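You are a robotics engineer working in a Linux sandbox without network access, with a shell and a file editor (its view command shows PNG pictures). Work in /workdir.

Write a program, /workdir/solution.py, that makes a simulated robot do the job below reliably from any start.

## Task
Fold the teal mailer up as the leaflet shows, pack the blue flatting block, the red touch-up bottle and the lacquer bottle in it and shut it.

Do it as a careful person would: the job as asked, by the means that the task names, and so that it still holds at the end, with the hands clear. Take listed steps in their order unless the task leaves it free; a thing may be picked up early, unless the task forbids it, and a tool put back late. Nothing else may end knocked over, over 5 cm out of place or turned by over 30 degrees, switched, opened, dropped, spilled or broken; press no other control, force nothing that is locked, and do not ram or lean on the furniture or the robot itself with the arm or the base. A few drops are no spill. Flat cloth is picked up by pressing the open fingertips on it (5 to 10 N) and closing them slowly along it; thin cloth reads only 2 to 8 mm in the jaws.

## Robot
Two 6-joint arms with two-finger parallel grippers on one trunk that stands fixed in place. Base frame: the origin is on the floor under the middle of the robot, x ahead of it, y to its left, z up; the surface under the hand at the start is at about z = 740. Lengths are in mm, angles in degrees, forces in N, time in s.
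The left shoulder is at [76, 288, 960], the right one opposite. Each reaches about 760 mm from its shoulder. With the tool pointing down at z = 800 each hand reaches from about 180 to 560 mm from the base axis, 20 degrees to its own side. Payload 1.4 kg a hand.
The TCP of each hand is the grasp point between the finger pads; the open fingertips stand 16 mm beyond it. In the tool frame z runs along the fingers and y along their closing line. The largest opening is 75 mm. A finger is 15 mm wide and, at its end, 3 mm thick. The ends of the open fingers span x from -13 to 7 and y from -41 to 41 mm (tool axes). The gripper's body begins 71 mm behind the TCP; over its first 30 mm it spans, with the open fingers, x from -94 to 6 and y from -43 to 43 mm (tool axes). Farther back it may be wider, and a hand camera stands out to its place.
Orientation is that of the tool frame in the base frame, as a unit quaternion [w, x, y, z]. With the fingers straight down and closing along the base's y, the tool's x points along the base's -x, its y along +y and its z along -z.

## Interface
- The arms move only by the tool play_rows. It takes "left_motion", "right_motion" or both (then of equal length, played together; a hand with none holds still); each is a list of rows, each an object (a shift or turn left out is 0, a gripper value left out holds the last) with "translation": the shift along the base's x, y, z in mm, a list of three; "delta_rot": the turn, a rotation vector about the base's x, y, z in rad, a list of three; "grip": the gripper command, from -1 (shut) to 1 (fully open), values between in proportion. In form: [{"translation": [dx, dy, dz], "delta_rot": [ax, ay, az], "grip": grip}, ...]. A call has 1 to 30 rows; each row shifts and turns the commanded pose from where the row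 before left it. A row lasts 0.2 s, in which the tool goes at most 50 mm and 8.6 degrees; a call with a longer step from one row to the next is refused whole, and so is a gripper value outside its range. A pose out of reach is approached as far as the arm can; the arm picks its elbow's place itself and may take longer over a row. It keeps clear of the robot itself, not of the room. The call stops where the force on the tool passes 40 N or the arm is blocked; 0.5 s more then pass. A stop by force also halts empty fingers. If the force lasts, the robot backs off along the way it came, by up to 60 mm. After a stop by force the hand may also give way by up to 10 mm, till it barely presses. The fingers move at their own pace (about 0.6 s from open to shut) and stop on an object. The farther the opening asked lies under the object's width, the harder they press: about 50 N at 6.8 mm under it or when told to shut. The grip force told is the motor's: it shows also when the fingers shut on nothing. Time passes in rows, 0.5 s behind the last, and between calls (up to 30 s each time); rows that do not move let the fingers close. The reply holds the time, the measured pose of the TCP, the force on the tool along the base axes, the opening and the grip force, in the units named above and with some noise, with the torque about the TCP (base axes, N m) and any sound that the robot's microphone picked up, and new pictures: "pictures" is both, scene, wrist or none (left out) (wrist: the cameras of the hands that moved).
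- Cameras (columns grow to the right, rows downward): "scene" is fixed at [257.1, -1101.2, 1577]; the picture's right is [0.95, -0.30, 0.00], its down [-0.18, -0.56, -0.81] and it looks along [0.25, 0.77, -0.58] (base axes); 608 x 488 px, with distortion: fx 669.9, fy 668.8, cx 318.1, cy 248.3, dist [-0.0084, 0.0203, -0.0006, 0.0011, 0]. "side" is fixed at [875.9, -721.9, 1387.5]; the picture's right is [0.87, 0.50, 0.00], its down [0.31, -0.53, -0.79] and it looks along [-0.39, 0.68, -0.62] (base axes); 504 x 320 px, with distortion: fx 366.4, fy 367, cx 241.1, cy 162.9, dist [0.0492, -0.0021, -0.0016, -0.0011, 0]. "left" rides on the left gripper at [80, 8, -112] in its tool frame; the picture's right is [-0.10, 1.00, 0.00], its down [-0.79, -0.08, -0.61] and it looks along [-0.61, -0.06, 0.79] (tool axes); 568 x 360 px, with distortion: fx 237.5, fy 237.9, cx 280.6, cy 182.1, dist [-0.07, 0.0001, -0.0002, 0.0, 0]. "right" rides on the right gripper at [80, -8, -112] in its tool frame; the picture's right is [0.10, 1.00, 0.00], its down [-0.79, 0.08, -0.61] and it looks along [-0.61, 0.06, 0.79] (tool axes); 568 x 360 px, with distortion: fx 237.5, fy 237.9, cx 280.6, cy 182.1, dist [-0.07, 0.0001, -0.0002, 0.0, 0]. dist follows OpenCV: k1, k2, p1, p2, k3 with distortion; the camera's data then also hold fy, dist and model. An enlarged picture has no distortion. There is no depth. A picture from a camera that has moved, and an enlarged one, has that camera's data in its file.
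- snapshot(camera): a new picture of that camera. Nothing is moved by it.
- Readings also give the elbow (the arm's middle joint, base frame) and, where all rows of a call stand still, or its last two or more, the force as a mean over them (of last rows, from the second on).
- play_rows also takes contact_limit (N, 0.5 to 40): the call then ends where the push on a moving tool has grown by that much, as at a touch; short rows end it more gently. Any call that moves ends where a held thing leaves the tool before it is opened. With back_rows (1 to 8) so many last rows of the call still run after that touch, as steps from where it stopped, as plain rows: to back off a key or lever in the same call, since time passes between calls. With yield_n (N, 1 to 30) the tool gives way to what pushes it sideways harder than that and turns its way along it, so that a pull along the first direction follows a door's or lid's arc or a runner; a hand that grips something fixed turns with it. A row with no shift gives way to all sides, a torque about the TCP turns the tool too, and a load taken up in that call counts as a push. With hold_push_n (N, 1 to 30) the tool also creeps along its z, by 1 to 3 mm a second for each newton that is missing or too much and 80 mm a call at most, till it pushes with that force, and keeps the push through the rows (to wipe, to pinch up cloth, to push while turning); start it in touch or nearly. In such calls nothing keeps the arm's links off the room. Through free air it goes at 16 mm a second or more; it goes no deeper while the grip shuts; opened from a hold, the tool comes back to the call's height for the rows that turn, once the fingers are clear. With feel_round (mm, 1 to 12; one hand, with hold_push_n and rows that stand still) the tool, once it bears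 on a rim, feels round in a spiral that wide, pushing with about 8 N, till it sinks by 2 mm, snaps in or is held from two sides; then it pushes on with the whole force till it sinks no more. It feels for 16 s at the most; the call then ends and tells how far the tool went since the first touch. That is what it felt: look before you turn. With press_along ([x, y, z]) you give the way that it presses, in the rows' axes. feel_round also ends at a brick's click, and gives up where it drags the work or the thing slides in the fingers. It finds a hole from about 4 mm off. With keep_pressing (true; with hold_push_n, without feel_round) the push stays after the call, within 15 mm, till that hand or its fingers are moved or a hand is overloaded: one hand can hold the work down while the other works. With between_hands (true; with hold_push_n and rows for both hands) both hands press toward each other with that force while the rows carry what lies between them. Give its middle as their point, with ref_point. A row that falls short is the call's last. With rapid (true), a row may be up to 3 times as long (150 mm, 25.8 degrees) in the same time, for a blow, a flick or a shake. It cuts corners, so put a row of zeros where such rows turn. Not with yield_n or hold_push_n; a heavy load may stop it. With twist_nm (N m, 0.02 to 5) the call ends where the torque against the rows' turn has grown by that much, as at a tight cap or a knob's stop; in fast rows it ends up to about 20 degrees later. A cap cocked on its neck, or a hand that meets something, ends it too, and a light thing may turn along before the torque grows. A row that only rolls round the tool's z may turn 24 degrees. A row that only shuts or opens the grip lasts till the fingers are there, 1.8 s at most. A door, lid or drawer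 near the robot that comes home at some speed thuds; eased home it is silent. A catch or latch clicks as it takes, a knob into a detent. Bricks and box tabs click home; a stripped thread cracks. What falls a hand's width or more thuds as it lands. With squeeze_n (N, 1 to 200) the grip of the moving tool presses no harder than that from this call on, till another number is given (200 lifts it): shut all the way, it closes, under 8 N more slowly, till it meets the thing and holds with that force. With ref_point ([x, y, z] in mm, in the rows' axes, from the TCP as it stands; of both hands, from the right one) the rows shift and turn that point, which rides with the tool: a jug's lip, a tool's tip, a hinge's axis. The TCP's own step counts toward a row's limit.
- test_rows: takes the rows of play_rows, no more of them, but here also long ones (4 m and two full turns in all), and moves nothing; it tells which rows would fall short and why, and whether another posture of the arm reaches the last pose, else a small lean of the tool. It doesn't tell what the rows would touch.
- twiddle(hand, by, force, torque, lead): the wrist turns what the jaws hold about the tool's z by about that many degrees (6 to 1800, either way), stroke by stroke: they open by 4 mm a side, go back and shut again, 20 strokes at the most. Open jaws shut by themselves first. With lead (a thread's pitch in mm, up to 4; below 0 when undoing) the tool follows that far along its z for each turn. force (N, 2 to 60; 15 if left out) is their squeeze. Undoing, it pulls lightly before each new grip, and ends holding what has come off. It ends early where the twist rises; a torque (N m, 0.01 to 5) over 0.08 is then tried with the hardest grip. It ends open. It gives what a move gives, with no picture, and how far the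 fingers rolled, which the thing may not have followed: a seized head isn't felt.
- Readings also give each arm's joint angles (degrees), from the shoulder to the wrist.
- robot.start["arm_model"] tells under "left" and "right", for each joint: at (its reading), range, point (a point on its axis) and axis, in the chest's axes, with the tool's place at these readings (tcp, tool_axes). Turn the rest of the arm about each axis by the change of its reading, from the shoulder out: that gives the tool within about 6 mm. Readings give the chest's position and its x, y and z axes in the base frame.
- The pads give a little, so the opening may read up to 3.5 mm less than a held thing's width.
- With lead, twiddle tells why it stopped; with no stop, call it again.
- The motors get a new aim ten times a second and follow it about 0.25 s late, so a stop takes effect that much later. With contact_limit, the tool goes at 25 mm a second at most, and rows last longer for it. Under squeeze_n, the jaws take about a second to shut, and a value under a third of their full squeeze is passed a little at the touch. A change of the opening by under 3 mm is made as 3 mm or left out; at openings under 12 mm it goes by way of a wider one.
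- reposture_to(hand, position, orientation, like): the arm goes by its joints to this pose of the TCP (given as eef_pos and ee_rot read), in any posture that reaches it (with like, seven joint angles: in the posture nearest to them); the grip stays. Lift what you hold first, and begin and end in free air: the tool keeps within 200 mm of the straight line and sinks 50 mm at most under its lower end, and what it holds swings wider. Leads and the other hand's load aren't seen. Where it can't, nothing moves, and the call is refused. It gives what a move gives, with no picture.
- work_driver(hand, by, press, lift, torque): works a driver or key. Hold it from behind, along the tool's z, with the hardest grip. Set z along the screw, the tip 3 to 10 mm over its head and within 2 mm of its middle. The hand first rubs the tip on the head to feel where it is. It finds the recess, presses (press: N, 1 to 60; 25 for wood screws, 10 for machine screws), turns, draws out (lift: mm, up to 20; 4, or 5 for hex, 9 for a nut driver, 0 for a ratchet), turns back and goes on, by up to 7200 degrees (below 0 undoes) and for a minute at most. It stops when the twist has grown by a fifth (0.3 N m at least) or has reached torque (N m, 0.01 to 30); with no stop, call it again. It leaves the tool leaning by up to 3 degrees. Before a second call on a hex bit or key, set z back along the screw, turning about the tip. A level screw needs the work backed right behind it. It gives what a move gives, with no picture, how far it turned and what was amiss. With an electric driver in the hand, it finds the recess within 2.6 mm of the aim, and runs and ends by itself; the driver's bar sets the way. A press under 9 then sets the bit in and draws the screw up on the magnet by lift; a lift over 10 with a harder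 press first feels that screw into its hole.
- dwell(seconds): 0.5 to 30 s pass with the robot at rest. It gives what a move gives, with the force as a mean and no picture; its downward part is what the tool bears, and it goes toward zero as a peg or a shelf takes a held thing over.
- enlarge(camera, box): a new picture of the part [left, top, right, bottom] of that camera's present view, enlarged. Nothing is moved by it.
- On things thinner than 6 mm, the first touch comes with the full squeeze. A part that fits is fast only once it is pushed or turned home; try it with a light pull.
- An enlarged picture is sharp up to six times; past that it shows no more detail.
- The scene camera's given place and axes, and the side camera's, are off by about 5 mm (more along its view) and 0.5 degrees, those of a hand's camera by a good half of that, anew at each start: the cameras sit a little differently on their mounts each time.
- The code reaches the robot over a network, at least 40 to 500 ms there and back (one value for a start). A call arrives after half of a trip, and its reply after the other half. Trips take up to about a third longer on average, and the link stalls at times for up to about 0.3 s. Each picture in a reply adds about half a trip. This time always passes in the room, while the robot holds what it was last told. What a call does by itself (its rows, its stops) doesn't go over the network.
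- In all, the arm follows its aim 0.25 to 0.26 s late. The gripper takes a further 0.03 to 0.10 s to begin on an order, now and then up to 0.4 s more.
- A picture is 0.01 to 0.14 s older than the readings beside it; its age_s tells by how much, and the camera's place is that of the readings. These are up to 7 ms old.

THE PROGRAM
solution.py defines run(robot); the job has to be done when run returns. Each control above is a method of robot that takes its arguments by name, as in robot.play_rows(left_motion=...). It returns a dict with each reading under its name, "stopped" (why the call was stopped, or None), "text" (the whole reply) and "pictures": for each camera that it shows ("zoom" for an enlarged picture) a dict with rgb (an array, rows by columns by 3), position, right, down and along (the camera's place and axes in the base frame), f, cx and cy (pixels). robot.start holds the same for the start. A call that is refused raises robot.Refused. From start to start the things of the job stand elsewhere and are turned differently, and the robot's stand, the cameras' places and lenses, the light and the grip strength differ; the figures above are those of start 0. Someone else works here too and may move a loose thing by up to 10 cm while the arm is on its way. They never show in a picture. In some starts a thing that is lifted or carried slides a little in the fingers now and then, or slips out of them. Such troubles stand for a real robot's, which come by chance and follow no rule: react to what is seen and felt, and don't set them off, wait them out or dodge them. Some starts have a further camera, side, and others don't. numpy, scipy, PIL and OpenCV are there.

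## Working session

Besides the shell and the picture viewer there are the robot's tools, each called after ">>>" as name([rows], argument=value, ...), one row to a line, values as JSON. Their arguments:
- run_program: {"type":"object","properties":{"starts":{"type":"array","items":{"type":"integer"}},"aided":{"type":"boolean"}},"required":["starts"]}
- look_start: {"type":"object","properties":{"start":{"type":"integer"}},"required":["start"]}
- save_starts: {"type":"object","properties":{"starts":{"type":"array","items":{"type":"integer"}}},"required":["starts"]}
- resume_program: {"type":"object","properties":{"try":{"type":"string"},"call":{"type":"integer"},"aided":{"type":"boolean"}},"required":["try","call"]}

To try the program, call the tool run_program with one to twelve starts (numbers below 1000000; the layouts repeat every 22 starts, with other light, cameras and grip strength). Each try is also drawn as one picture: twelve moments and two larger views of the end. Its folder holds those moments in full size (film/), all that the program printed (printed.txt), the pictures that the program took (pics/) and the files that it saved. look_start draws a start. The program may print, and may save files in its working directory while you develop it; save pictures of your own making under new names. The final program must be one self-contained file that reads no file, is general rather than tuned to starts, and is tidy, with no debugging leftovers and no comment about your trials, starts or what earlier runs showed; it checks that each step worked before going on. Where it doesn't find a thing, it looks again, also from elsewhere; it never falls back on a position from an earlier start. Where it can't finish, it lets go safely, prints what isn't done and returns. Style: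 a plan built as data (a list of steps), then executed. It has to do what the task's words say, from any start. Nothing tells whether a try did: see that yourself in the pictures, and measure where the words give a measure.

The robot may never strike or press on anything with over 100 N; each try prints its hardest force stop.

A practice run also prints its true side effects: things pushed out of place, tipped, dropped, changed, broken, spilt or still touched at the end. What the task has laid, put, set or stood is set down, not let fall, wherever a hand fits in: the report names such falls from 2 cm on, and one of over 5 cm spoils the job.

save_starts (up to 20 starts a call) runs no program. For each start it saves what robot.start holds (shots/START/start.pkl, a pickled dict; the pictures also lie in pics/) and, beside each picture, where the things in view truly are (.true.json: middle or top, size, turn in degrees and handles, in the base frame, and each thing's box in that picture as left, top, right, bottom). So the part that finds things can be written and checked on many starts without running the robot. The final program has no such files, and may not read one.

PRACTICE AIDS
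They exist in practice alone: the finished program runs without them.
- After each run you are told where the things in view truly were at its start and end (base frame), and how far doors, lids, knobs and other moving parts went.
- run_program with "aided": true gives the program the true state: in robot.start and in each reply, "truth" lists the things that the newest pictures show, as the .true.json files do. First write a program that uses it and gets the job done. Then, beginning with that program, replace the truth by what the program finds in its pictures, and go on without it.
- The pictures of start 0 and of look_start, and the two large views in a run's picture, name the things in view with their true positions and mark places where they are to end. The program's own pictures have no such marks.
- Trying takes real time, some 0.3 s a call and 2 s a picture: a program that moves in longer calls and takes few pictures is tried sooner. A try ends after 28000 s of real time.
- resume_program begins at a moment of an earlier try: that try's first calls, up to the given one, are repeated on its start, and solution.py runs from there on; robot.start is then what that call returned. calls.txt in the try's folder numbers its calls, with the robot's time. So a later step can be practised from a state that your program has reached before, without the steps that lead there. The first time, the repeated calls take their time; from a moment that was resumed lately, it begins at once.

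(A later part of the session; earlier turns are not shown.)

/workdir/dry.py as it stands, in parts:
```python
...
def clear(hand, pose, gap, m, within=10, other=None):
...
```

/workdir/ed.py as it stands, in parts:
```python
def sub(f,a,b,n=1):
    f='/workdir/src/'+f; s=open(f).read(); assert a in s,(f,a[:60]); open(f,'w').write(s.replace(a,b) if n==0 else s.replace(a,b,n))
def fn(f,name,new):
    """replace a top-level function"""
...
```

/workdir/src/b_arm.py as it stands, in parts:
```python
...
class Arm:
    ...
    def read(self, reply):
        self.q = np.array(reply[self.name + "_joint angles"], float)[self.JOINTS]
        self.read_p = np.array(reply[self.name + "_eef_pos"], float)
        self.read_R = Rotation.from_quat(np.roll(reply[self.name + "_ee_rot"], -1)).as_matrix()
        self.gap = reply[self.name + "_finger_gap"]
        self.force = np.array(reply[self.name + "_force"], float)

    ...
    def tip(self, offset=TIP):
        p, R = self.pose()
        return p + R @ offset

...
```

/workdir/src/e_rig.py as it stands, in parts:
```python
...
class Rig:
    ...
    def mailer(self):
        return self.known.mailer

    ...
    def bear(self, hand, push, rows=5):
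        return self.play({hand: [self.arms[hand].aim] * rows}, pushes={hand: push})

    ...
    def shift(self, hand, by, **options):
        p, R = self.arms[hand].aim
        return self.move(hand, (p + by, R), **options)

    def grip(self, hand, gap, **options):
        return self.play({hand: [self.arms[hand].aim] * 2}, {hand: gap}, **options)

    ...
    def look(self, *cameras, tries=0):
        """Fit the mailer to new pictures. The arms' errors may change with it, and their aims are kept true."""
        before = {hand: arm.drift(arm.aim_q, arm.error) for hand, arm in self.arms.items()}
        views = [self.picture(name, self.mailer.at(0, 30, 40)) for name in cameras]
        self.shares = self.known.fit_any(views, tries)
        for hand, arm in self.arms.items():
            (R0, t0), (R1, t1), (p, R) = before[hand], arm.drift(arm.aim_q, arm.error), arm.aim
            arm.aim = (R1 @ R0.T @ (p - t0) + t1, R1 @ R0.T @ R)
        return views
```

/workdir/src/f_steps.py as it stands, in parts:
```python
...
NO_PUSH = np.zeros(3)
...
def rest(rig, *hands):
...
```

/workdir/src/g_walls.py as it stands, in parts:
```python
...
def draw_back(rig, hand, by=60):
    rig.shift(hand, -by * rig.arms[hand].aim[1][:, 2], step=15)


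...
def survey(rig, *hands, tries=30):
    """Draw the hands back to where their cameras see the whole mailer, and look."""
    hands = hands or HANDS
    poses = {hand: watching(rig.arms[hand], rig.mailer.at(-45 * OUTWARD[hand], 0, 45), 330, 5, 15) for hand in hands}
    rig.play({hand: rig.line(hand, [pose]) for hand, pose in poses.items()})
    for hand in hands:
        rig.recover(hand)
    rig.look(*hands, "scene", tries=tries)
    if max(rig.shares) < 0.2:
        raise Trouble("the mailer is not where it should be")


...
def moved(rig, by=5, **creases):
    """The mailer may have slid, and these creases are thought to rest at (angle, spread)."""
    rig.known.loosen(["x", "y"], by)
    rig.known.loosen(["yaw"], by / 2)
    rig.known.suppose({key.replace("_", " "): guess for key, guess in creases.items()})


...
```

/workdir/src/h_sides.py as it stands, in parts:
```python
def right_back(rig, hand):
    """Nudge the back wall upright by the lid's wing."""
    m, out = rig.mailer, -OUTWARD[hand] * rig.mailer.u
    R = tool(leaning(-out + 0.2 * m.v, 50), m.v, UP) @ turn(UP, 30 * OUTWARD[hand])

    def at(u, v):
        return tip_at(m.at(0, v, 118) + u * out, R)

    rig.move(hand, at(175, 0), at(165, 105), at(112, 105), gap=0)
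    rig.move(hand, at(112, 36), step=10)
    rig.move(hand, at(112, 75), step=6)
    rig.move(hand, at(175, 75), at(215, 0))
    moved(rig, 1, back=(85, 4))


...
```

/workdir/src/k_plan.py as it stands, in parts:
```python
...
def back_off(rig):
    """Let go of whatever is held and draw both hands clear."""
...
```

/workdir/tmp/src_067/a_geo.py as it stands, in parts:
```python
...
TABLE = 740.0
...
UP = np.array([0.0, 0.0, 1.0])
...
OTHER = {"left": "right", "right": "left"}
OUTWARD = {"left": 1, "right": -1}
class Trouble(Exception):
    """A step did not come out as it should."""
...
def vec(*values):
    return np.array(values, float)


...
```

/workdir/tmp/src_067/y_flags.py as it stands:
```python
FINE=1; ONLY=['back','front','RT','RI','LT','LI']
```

```bash
cd /workdir; cat src/j_things.py src/k_plan.py src/y_flags.py src/z_dev.py
```

```text
# ---------------------------------------------------------------- the things to pack
LOOKOUTS = [(470, 300), (520, 110), (400, 450), (640, 300), (330, 170), (480, -60)]
WAITING_PLACES = {"left": [(x, y) for x in range(330, 571, 40) for y in (440, 490, 540)],
                  "right": [(590, -335), (600, -350), (585, -320)]}
SLOTS = {"blue": (31, 2, 29), "red": (-36, 22, 39), "cream": (-26, -14, 21)}
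STAND = (vec(0, 0, 0), np.eye(3), vec(165, 1000, 855))
SEEN, CLEARLY_SEEN = 0.42, 0.6


def look_out(rig, hand, x, y):
    """A picture of the bench round a point on the hand's own side, from high up."""
    arm, point = rig.arms[hand], vec(x, y * OUTWARD[hand], TABLE)
    poses = [watching(arm, point, distance, tilt, 0) for tilt in (0, 12) for distance in (400, 450, 350)]
    rig.move(hand, next((pose for pose in poses if arm.inverse(*pose)[1] > 8), rest_pose(hand)), gap=75)
    return rig.picture(hand)


def spot(thing, view, near=None, better_than=SEEN):
    """Note where a picture shows a thing, if it does so well enough. Gives the likeness."""
    likeness, p, R = thing.match(view, near)
    note("  spot", thing.colour, view.name, likeness, p, R is not None and bearing(R[:, 0]), R is not None and R[2, 2] > 0.9, truth_of(thing.name))
    if likeness > better_than:
        thing.p, thing.R = p, R
    return likeness


def find_things(rig, *things):
    """Look for them from one place after another, till each has been seen clearly."""
    best = dict.fromkeys(things or rig.things, SEEN)
    for hand in {thing.hand: None for thing in best}:
        for x, y in LOOKOUTS:
            unclear = [thing for thing in best if thing.hand == hand and best[thing] < CLEARLY_SEEN]
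            if unclear:
                view = look_out(rig, hand, x, y)
                best.update({thing: max(best[thing], spot(thing, view, better_than=best[thing])) for thing in unclear})
        rest(rig, hand)
    for thing, likeness in best.items():
        if likeness == SEEN:
            raise Trouble(f"the {thing.name} is nowhere to be seen")


def look_again(rig, thing):
    """Find a thing near its last known place, below the hand. False if it had to be searched for."""
    view = rig.picture(thing.hand)
    keep(rig, view)
    if spot(thing, view, thing.p) > SEEN:
        thing.missed_at = []
        return True
    thing.missed_at.append(thing.p)
    find_things(rig, thing)
    return False


def holding(thing, foot, way, pitch):
    """The pose that holds a thing which stands at a point, the fingers pointing down and that way."""
    R = tool(leaning(heading(way), pitch), heading(way + 90), -heading(way))
    return tip_at(foot + 3 * heading(way) + (13 if thing.height() > 25 else 9) * UP, R)


def room(rig, thing, poses, gap, carried=False):
    """How far the hand, and the thing if it is carried, keep from the other things, the mailer and the robot's stand."""
    balls = [(80, 0, -112, 24), (-44, 0, -150, 42)] + [(0, 0, 8, thing.size.max() / 2)] * carried
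    balls += [(x, side * (gap / 2 + 1 + 20 * s), 16 - 87 * s, 3) for s in np.linspace(0, 1, 12) for side in (-1, 1)
              for x in np.linspace(3, -6 - 51 * s - 34 * s * s, 4)]
    balls = np.array(balls)
    middles = np.array([p + balls[:, :3] @ R.T for p, R in poses])
    solids = [STAND] + [(other.p, other.R, other.size / 2) for other in rig.things if other is not thing]
    for name, (R, p) in rig.mailer.frames().items():
        low, high = PANELS[name][3].min(0), PANELS[name][3].max(0)
        if abs(R[2, 2]) < 0.8:
            solids.append((p + R @ vec(*(low + high), CARD) / 2, R, vec(*(high - low), CARD) / 2))
    beyond = np.array([np.abs((middles - p) @ R) - half for p, R, half in solids])
    return (np.linalg.norm(beyond.clip(0), axis=3) + beyond.max(3).clip(None, 0) - balls[:, 3]).min()


def best_hold(rig, thing, pitches, widest=65):
    """(merit, way, pitch, opening); a merit below zero means out of reach or no room."""
    arm = rig.arms[thing.hand]
    out = bearing(thing.p - arm.base)
    if thing.round and thing.R[2, 2] > 0.9:
        ways = [*(out + np.arange(-60, 61, 20)), *(rig.mailer["yaw"] + vec(0, 90, 180))]
    else:
        ways = [bearing(sign * axis) for axis in thing.R.T[2 * thing.round:] if abs(axis[2]) < 0.5 for sign in (-1, 1)]
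    choices = [(-99, out, pitches[0], 75)]
    for way in ways:
        width = thing.width(way)
        for pitch in pitches if width < widest else ():
            poses = [raised(holding(thing, thing.foot(), way, pitch), height) for height in (0, 25, 50, 70)]
            reach = min(arm.inverse(*poses[0])[1], arm.inverse(*poses[-1])[1]) - 5
            for gap, bonus in ((min(75, width + 26), 4), (width + 12, 0)):
                merit = min(reach, room(rig, thing, poses, gap), 10 + bonus - 5 * (width > 50))
                choices.append((merit - (merit > 5) * (abs(wrap(way - out)) + abs(pitch - 24)) / 40, way, pitch, gap))
    return max(choices)


def take(rig, thing, pitches, widest=65):
    """Hover over a thing till it is seen to stay where it is, then grip it. Gives the way and pitch of the hand."""
    hand, arm = thing.hand, rig.arms[thing.hand]
    for _ in range(8):
        merit, way, pitch, gap = best_hold(rig, thing, pitches, widest)
        if merit < -4:
            raise Trouble(f"the {hand} hand cannot get at the {thing.name}")
        before = thing.p
        rig.move(hand, raised(holding(thing, thing.foot(), way, pitch), 75), gap=gap, squeeze_n=200)
        rig.recover(hand)
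        if not look_again(rig, thing):
            continue
        merit, new_way, pitch, gap = best_hold(rig, thing, [pitch], widest)
        if np.linalg.norm(thing.p - before) > 12 or merit < -4:
            continue
        pose, width = holding(thing, thing.foot(), new_way, pitch), thing.width(new_way)
        rig.move(hand, raised(pose, 72), gap=gap)
        settle(rig, hand, pose[0], (1, 1, 0), np.zeros(3), within=3)
        if rig.move(hand, raised(pose, 8), step=12):
            settle(rig, hand, pose[0], offset=np.zeros(3))
            rig.grip(hand, 0, squeeze_n=25)
            note("  gap", arm.gap, arm.tip(), new_way, pitch, merit)
            if width - 6 < arm.gap < width + 4:
                return new_way, pitch
        release(rig, thing, gap)
    raise Trouble(f"the {hand} hand kept missing the {thing.name}")


def release(rig, thing, gap, by=80 * UP):
    rig.grip(thing.hand, gap, squeeze_n=200)
    rig.shift(thing.hand, by, step=14)


def carry(rig, thing, route, goal):
    """Take a held thing along a route and set it down. False if it slipped out or had to be put back."""
    hand, arm = thing.hand, rig.arms[thing.hand]
    start, width = arm.pose(), arm.gap

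    def held():
        return arm.gap > width - 7 and "left the tool" not in (rig.stopped or "")

    if rig.move(hand, *route, step=25) and held():
        settle(rig, hand, route[-1][0], (1, 1, 0), np.zeros(3))
        if held() and rig.move(hand, raised(goal, 8), step=10):
            settle(rig, hand, raised(goal, 4)[0], offset=np.zeros(3))
            rig.shift(hand, -6 * UP, step=3)
    if held() and np.linalg.norm(arm.pose()[0] - goal[0]) < 15:
        thing.p, thing.R = goal[0] + goal[1] @ start[1].T @ (thing.p - start[0]), goal[1] @ start[1].T @ thing.R
        return True
    note("  SLIP", arm.gap, arm.tip(), rig.stopped)
    if held():
        rig.shift(hand, (start[0][2] + 95 - arm.pose()[0][2]) * UP, step=15)
        rig.recover(hand)
        rig.move(hand, raised(start, 95), start, step=12)
    else:
        thing.p = vec(*arm.tip()[:2], thing.p[2])
    release(rig, thing, min(75, width + 12), max(0, TABLE + 120 - arm.tip()[2]) * UP)
    rig.recover(hand)
    look_again(rig, thing)
    return False


def over_the_bench(rig, thing, goal):
    """A route to above a pose: just clear of the bench, or higher if something stands in between."""
    start = rig.arms[thing.hand].aim
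    for height in (12, 57, 90):
        route = [raised(start, height), (vec(*goal[0][:2], start[0][2] + height), goal[1])]
        if room(rig, thing, rig.line(thing.hand, route, 15)[height // 15:], thing.size[1], True) > 6:
            break
    return route


def park(rig, thing):
    """Stand a thing aside, turned so that it is easy to pick up again."""
    hand, arm = thing.hand, rig.arms[thing.hand]
    places = np.array([vec(x, y, TABLE) for x, y in WAITING_PLACES[hand] if x > rig.edge + 70])
    others = np.array([other.p for other in rig.things if other is not thing])
    clear = np.minimum(off_the_blank(*rig.mailer.local(places).T[:2]) - 55, np.linalg.norm(places[:, None] - others, axis=2).min(1) - 105)
    foot = places[(np.linalg.norm(places - thing.p, axis=1) + np.abs(places[:, 1]) - 20 * clear.clip(None, 0)).argmin()]
    if clear.max() < -25:
        return
    rest(rig, OTHER[hand])
    way, pitch = take(rig, thing, (8, 24, 36, 48, 56))
    width, out = thing.width(way), bearing(foot - arm.base)
    ways = [out - 65, out + 65, out - 45, out + 45] * int(width > 50) + [out]
    goals = [holding(thing, foot, way, pitch) for way in ways]
    goal = next((goal for goal in goals if arm.inverse(*raised(goal, 70))[1] > 8), goals[-1])
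    if carry(rig, thing, over_the_bench(rig, thing, goal), goal):
        release(rig, thing, min(75, width + 22))
        note("  parked", thing.p)
        look_again(rig, thing)


def ready_to_pack(rig, thing):
    return best_hold(rig, thing, [SLOTS[thing.colour][2]], 50)[0] > 2


def clear_bench(rig):
    """Move the things to where neither the blank nor the hands will pass."""
    for thing in sorted(rig.things, key=lambda thing: -thing.p[1]):
        for _ in range(3):
            x, y = thing.p[0], thing.p[1] * OUTWARD[thing.hand]
            aside = y > 420 if thing.round else y > 385 or (x > 570 and y > 305)
            if not (aside and ready_to_pack(rig, thing)):
                park(rig, thing)
    rest(rig)


def pack(rig, colour):
    thing, (u, v, pitch) = next(thing for thing in rig.things if thing.colour == colour), SLOTS[colour]
    hand = thing.hand
    rest(rig, OTHER[hand])
    for _ in range(5):
        if not ready_to_pack(rig, thing):
            park(rig, thing)
            continue
        width = thing.width(take(rig, thing, [pitch], 50)[0])
        m = rig.mailer

        def at(u, v, w):
            return holding(thing, m.at(u, v, w), bearing(m.v), pitch)

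        beside = -185 * OUTWARD[hand]
        route = over_the_bench(rig, thing, at(beside, -25, 0)) + [at(beside, -25, 86), at(u, v - 22, 86), at(u, v, 72)]
        if carry(rig, thing, route, at(u, v, CARD)):
            release(rig, thing, width + 7, 85 * UP - 10 * m.v)
            peek(rig, hand), note(truth_of(thing.name), truth_of("teal mailer"))
            rig.move(hand, at(beside, -40, 110))
            moved(rig, 4)
            survey(rig, hand)
            return
        rest(rig, hand)
        moved(rig, 8)
        survey(rig, hand)
    raise Trouble(f"the {thing.name} kept slipping")


# ---------------------------------------------------------------- the plan

def make_plan():
    """Stages as (what it achieves, steps). A stage whose steps run into trouble is begun again."""
    plan = [
        ("find the blank and the things to pack", [(find_blank,), (calibrate,), (find_bench_edge,), (find_things,)]),
        ("turn the blank to face the robot", [(clear_bench,), (turn_blank,), (calibrate,), (find_bench_edge,), (clear_bench,)]),
        ("crease the front and back walls", [(turn_blank,), (overhang_front,), (lift_blank,), (take_front,), (fold_back,),
                                             (check, "back", 30, 100), (check, "front", 30, 100)]),
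        ("fold the front wall up", [(fold_front,), (check, "front", 76, 100)]),
        ("fold the back wall up", [(press_back,), (check, "back", 72, 100)])]
    plan += [(f"fold the {hand} {wall} ear in",
              [(hold_front, OTHER[hand]), (fold_ear, hand, wall), (check, f"{hand} {wall} ear", 72, 120)])
             for hand in HANDS for wall in ("front", "back")]
    for hand in HANDS[::-1]:
        plan += [(f"fold the {hand} side wall up and lock it", [(hold_front, OTHER[hand]), (right_back, hand), (close_side, hand)]),
                 (f"press the {hand} side wall home", [(let_go,), (seat_side, hand)])]
    plan += [(f"pack the {thing.name}", [(pack, thing.colour)]) for thing in make_things()]
    plan += [(f"fold the {hand} wing in", [(hold_front, OTHER[hand]), (fold_wing, hand), (check, f"{hand} wing", 72, 110)])
             for hand in HANDS]
    plan += [("fold the tuck flap in", [(let_go,), (fold_tuck,), (check, "tuck", 30, 70)]),
             ("shut the lid", [(back_up,), (shut_lid,), (check, "lid", 80, 100)])]
    return plan


def back_off(rig):
    """Let go of whatever is held and draw both hands clear."""
    rig.holder = None
    for hand, arm in rig.arms.items():
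        rig.bear(hand, NO_PUSH, 3)
        rig.grip(hand, min(75, arm.gap + 20), squeeze_n=200)
        if arm.tip()[2] < TABLE + 200:
            draw_back(rig, hand, 70)
            rig.shift(hand, vec(0, 80 * OUTWARD[hand], 30))
        rest(rig, hand)


def achieve(rig, goal, steps, attempts=3):
    for attempt in range(attempts):
        try:
            if attempt and rig.edge:
                moved(rig, 12)
                survey(rig, tries=60)
            for step, *arguments in steps:
                step(rig, *arguments)
            return True
        except (Trouble, rig.robot.Refused) as trouble:
            print(f"Could not {goal}: {trouble}")
            back_off(rig)
    return False


def run(robot):
    rig, plan = Rig(robot), make_plan()
    for index, (goal, steps) in enumerate(plan):
        if not achieve(rig, goal, steps):
            print("Not done: " + "; ".join(goal for goal, _ in plan[index:]))
            return
    rest(rig)
    print("The mailer is folded, packed and shut.")
FINE=0; ONLY=[]; ATTEMPTS=3
# ---------------------------------------------------------------- DEV ONLY
import os, pickle, traceback
np.set_printoptions(precision=1, suppress=True, linewidth=220, legacy='1.25')
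_log = open('log.txt', 'w'); TRUTH = {}
def _fmt(x):
    if isinstance(x, (float, np.floating)): return '%.2f' % x if abs(x) < 2 else '%.1f' % x
    if isinstance(x, (list, tuple)): return '[' + ' '.join(_fmt(y) for y in x) + ']'
    if isinstance(x, dict): return '{' + ' '.join(f'{k}:{_fmt(v)}' for k, v in x.items()) + '}'
    return ' '.join(str(x).split())
def note(*a): print(*[_fmt(x) for x in a], file=_log, flush=True)
def _short(n):
    n = n[12:].replace(' wall top', ' top').replace(' wall', '').replace('lid wing', 'wing').replace(' flap', ''); return n
class Spy:
    def __init__(s, robot, n=0): s.r = robot; s.n = n; s.start = robot.start; s.Refused = robot.Refused; s.fresh = {}; s.note(robot.start)
    def note(s, r):
        for l in r.get('text', '').split('\n'):
            if l and not l.startswith(('time', 'left_', 'right_', 'chest', 'left joints allow', 'right joints allow', 'taken', 'mean')) and 'times; it has' not in l and 'stops so far' not in l: note('  #', s.n, l[:260])
        for t in r.get('truth') or []:
            if isinstance(t, dict) and ('bottle' in t['name'] or 'block' in t['name']) and t['name'] in TRUTH and np.linalg.norm(np.subtract(t['centre'], TRUTH[t['name']]['centre'])) > 4: note('  ! moved', s.n, t['name'][:7], TRUTH[t['name']]['centre'], t['centre'], t['tilt'])
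            if isinstance(t, dict): TRUTH[t['name']] = s.fresh[t['name']] = t
    def __getattr__(s, name):
        def call(**k):
            s.n += 1
            try: r = getattr(s.r, name)(**k)
            except s.Refused as e: note('  # REFUSED', s.n, str(e)[:260]); raise
            s.note(r); s.last = r; return r
        return call
def truth_of(n):
    t = TRUTH.get(n); return 'T%s y%s t%s' % ([round(x) for x in t['centre']], t['yaw'], t['tilt']) if t else ''
def keep(rig, v):
    _save(rig, v, False); pickle.dump(dict(image=v.image.astype(np.uint8), p=v.p, R=v.R, f=v.f, c=v.centre, dist=v.dist, truth=dict(rig.robot.fresh)), open('i%03d.pkl' % rig.robot.n, 'wb'))
def _abbr(n): return ''.join(w[0] for w in n.split()).upper() if ' ' in n else n
def truth_line(rig):
    f = rig.robot.fresh; m = f.get('teal mailer')
    return ('%s y%s t%s ' % (m['centre'], m['yaw'], m['tilt']) if m else '') + ' '.join('%s=%.*f' % (_abbr(_short(n)), FINE, t['now']) for n, t in sorted(f.items()) if 'now' in t and abs(t['now']) > 1.5 and (not ONLY or _abbr(_short(n)) in ONLY))
def _save(rig, v, overlay):
    k = 1.0 if v.size[0] > 560 else 1.2
    im = cv2.resize(v.image[..., ::-1].clip(0, 255).astype(np.uint8), None, fx=k, fy=k)
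    if overlay:
        e = expected_edges(rig.mailer.frames(), v); d, ok = find_edges(v, e, 3)
        for p, o in zip(e['pixel'], ok): cv2.circle(im, (round(k * p[0]), round(k * p[1])), 1, (0, 255, 255) if o else (0, 0, 255), -1)
    cv2.imwrite('v%03d_%s.jpg' % (rig.robot.n, v.name), im)
def _keep(rig, views, before=None):
    arms = rig.arms
    pickle.dump(dict(views=views, x=before or (rig.known.x, rig.known.cov), truth=dict(rig.robot.fresh), arms=arms), open('k%03d.pkl' % rig.robot.n, 'wb'))
def peek(rig, *cams, half=230.):
    rig.robot.fresh = {}
    for c in cams: _save(rig, rig.picture(c, rig.mailer.at(0, 20, 50), half), False)
    note('   peek', rig.robot.n, truth_line(rig))
_look = Rig.look
_vinit = View.__init__
def _dev_vinit(s, name, picture, arm=None): _vinit(s, name, picture, arm); s.raw = picture if arm or picture['f'] > 700 else None
View.__init__ = _dev_vinit
def _dev_look(rig, *cams, **k):
    before = (rig.known.x.copy(), rig.known.cov.copy())
    rig.robot.fresh = {}; views = _look(rig, *cams, **k); m = rig.mailer
    if getattr(rig, 'loud', 0) and abs(m['back']) > 20: pickle.dump(dict(pics=[v.raw for v in views], q=[getattr(v, 'q', None) for v in views], tool=[getattr(v, 'tool_R', None) for v in views], names=cams, x=before, truth=dict(rig.robot.fresh), k=k), open('k%03d.pkl' % rig.robot.n, 'wb'))
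    if getattr(rig, 'loud', 0) and not rig.known.cov[0, 0]:
        for v in views: _save(rig, v, True)
        note('   look', rig.robot.n, rig.shares, m.state[:6], ' '.join('%s=%.0f' % (_abbr(n), m[n]) for n in CREASES if abs(m[n]) > 1.5), '| true', truth_line(rig))
    return views
Rig.look = _dev_look
def _dump(rig, name):
    r, rig.robot = rig.robot, None
    import copyreg, io
    class P(pickle.Pickler):
        def reducer_override(s, o):
            if type(o) in (Rig, Arm, Estimate, View, Mailer, Thing): return (object.__new__, (object,)) if 0 else (dict, (), None, None, iter([('__cls__', type(o).__name__)] + list(vars(o).items())))
            return NotImplemented
    P(open(name, 'wb')).dump((rig, r.n, TRUTH)); rig.robot = r
def _revive(o, seen):
    if id(o) in seen: return seen[id(o)]
    if isinstance(o, dict):
        if '__cls__' in o:
            x = seen[id(o)] = object.__new__(globals()[o['__cls__']]); vars(x).update({k: _revive(v, seen) for k, v in o.items() if k != '__cls__'}); return x
        x = seen[id(o)] = {}; x.update({k: _revive(v, seen) for k, v in o.items()}); return x
    if isinstance(o, list): return [_revive(v, seen) for v in o]
    return o
def run(robot):
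    first = 0
    if RESUME:
        first = RESUME[1]; d, n, t = pickle.load(open('../%s/ck%d.pkl' % (RESUME[0] if '_' in RESUME[0] else RESUME[0] + '_' + os.getcwd().split('_')[-1], first), 'rb')); rig = _revive(d, {}); TRUTH.update(t); rig.robot = Spy(robot, n); vars(rig).setdefault('clicks', 0); [vars(a).setdefault('push', np.zeros(3)) for a in rig.arms.values()]
    else: rig = Rig(Spy(robot))
    plan = make_plan(); rig.loud = 1
    def logged(step):
        def call(rig, *a):
            if step is not check: note('--', step.__name__, a, rig.robot.n)
            try: step(rig, *a)
            except Exception as e: note('FAILED', rig.robot.n, [f.name for f in traceback.extract_tb(e.__traceback__)][1:], repr(e), '' if isinstance(e, Trouble) else traceback.format_exc()[-400:]); raise
        return call
    try:
        for i, (goal, steps) in list(enumerate(plan))[first:LAST]:
            note('== step', i, goal, 'call', rig.robot.n); _dump(rig, 'ck%d.pkl' % i)
            if not achieve(rig, goal, [(logged(f), *a) for f, *a in steps], ATTEMPTS): return
        if LAST is None: rest(rig)
        note('== end', i + 1, 'call', rig.robot.n); _dump(rig, 'ck%d.pkl' % (i + 1))
    except Exception as e: note('CRASH', traceback.format_exc()[-500:])
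```

```bash
cd /workdir; cp -r src tmp/src_069; python - <<'E'
exec(open('/workdir/ed.py').read())
fn('src/k_plan.py','back_off','''def back_off(rig):
    """Let go of whatever is held and draw both hands clear."""
    for hand, arm in rig.arms.items():
        rig.bear(hand, NO_PUSH, 3)
        rig.grip(hand, min(75, arm.gap + 30), squeeze_n=200)
        if hand == rig.holder:
            rig.shift(hand, 75 * UP, step=15)
        elif arm.tip()[2] < TABLE + 200:
            draw_back(rig, hand, 70)
            rig.shift(hand, vec(0, 80 * OUTWARD[hand], 30))
        rest(rig, hand)
    rig.holder = None
''')
sub('src/k_plan.py','''                moved(rig, 12)
''','''                moved(rig, 12, front=(None, 7), back=(None, 7))
''')
sub('src/g_walls.py','''    if max(rig.shares) < 0.2:
        raise Trouble("the mailer is not where it should be")
''','')
sub('src/e_rig.py','''            arm.aim = (R1 @ R0.T @ (p - t0) + t1, R1 @ R0.T @ R)
        return views''','''            arm.aim = (R1 @ R0.T @ (p - t0) + t1, R1 @ R0.T @ R)
        if max(self.shares) < 0.2 and len(cameras) > 1:
            raise Trouble("the mailer is not where it should be")
        return views''')
sub('src/h_sides.py','''    m, out = rig.mailer, -OUTWARD[hand] * rig.mailer.u
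''','''    m, out = rig.mailer, -OUTWARD[hand] * rig.mailer.u
    if m[f"{OTHER[hand]} inner"] > 80:
        return
''')
E
./mk.sh; cat ed.py
```

```text
def sub(f,a,b,n=1):
    f='/workdir/src/'+f; s=open(f).read(); assert a in s,(f,a[:60]); open(f,'w').write(s.replace(a,b) if n==0 else s.replace(a,b,n))
def fn(f,name,new):
    """replace a top-level function"""
    import re
    f='/workdir/src/'+f; s=open(f).read()
    m=re.search(r'^def %s\(.*?(?=^\S|\Z)'%name,s,re.S|re.M) if 0 else None
    L=s.split('\n'); i=next(k for k,l in enumerate(L) if l.startswith('def %s('%name))
    j=next((k for k in range(i+1,len(L)) if L[k] and not L[k][0].isspace()),len(L))
    open(f,'w').write('\n'.join(L[:i]+(new.strip('\n').split('\n')+['',''] if new.strip() else [])+L[j:]))
Traceback (most recent call last):
  File "<stdin>", line 2, in <module>
  File "<string>", line 6, in fn
FileNotFoundError: [Errno 2] No such file or directory: '/workdir/src/src/k_plan.py'
```

```bash
cd /workdir; python - <<'E'
exec(open('/workdir/ed.py').read())
fn('k_plan.py','back_off','''def back_off(rig):
    """Let go of whatever is held and draw both hands clear."""
    for hand, arm in rig.arms.items():
        rig.bear(hand, NO_PUSH, 3)
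        rig.grip(hand, min(75, arm.gap + 30), squeeze_n=200)
        if hand == rig.holder:
            rig.shift(hand, 75 * UP, step=15)
        elif arm.tip()[2] < TABLE + 200:
            draw_back(rig, hand, 70)
            rig.shift(hand, vec(0, 80 * OUTWARD[hand], 30))
        rest(rig, hand)
    rig.holder = None
''')
sub('k_plan.py','''                moved(rig, 12)
''','''                moved(rig, 12, front=(None, 7), back=(None, 7))
''')
sub('g_walls.py','''    if max(rig.shares) < 0.2:
        raise Trouble("the mailer is not where it should be")
''','')
sub('e_rig.py','''            arm.aim = (R1 @ R0.T @ (p - t0) + t1, R1 @ R0.T @ R)
        return views''','''            arm.aim = (R1 @ R0.T @ (p - t0) + t1, R1 @ R0.T @ R)
        if max(self.shares) < 0.2 and len(cameras) > 1:
            raise Trouble("the mailer is not where it should be")
        return views''')
sub('h_sides.py','''    m, out = rig.mailer, -OUTWARD[hand] * rig.mailer.u
''','''    m, out = rig.mailer, -OUTWARD[hand] * rig.mailer.u
    if m[f"{OTHER[hand]} inner"] > 80:
        return
''')
E
./mk.sh
```

```text
(no output)
```

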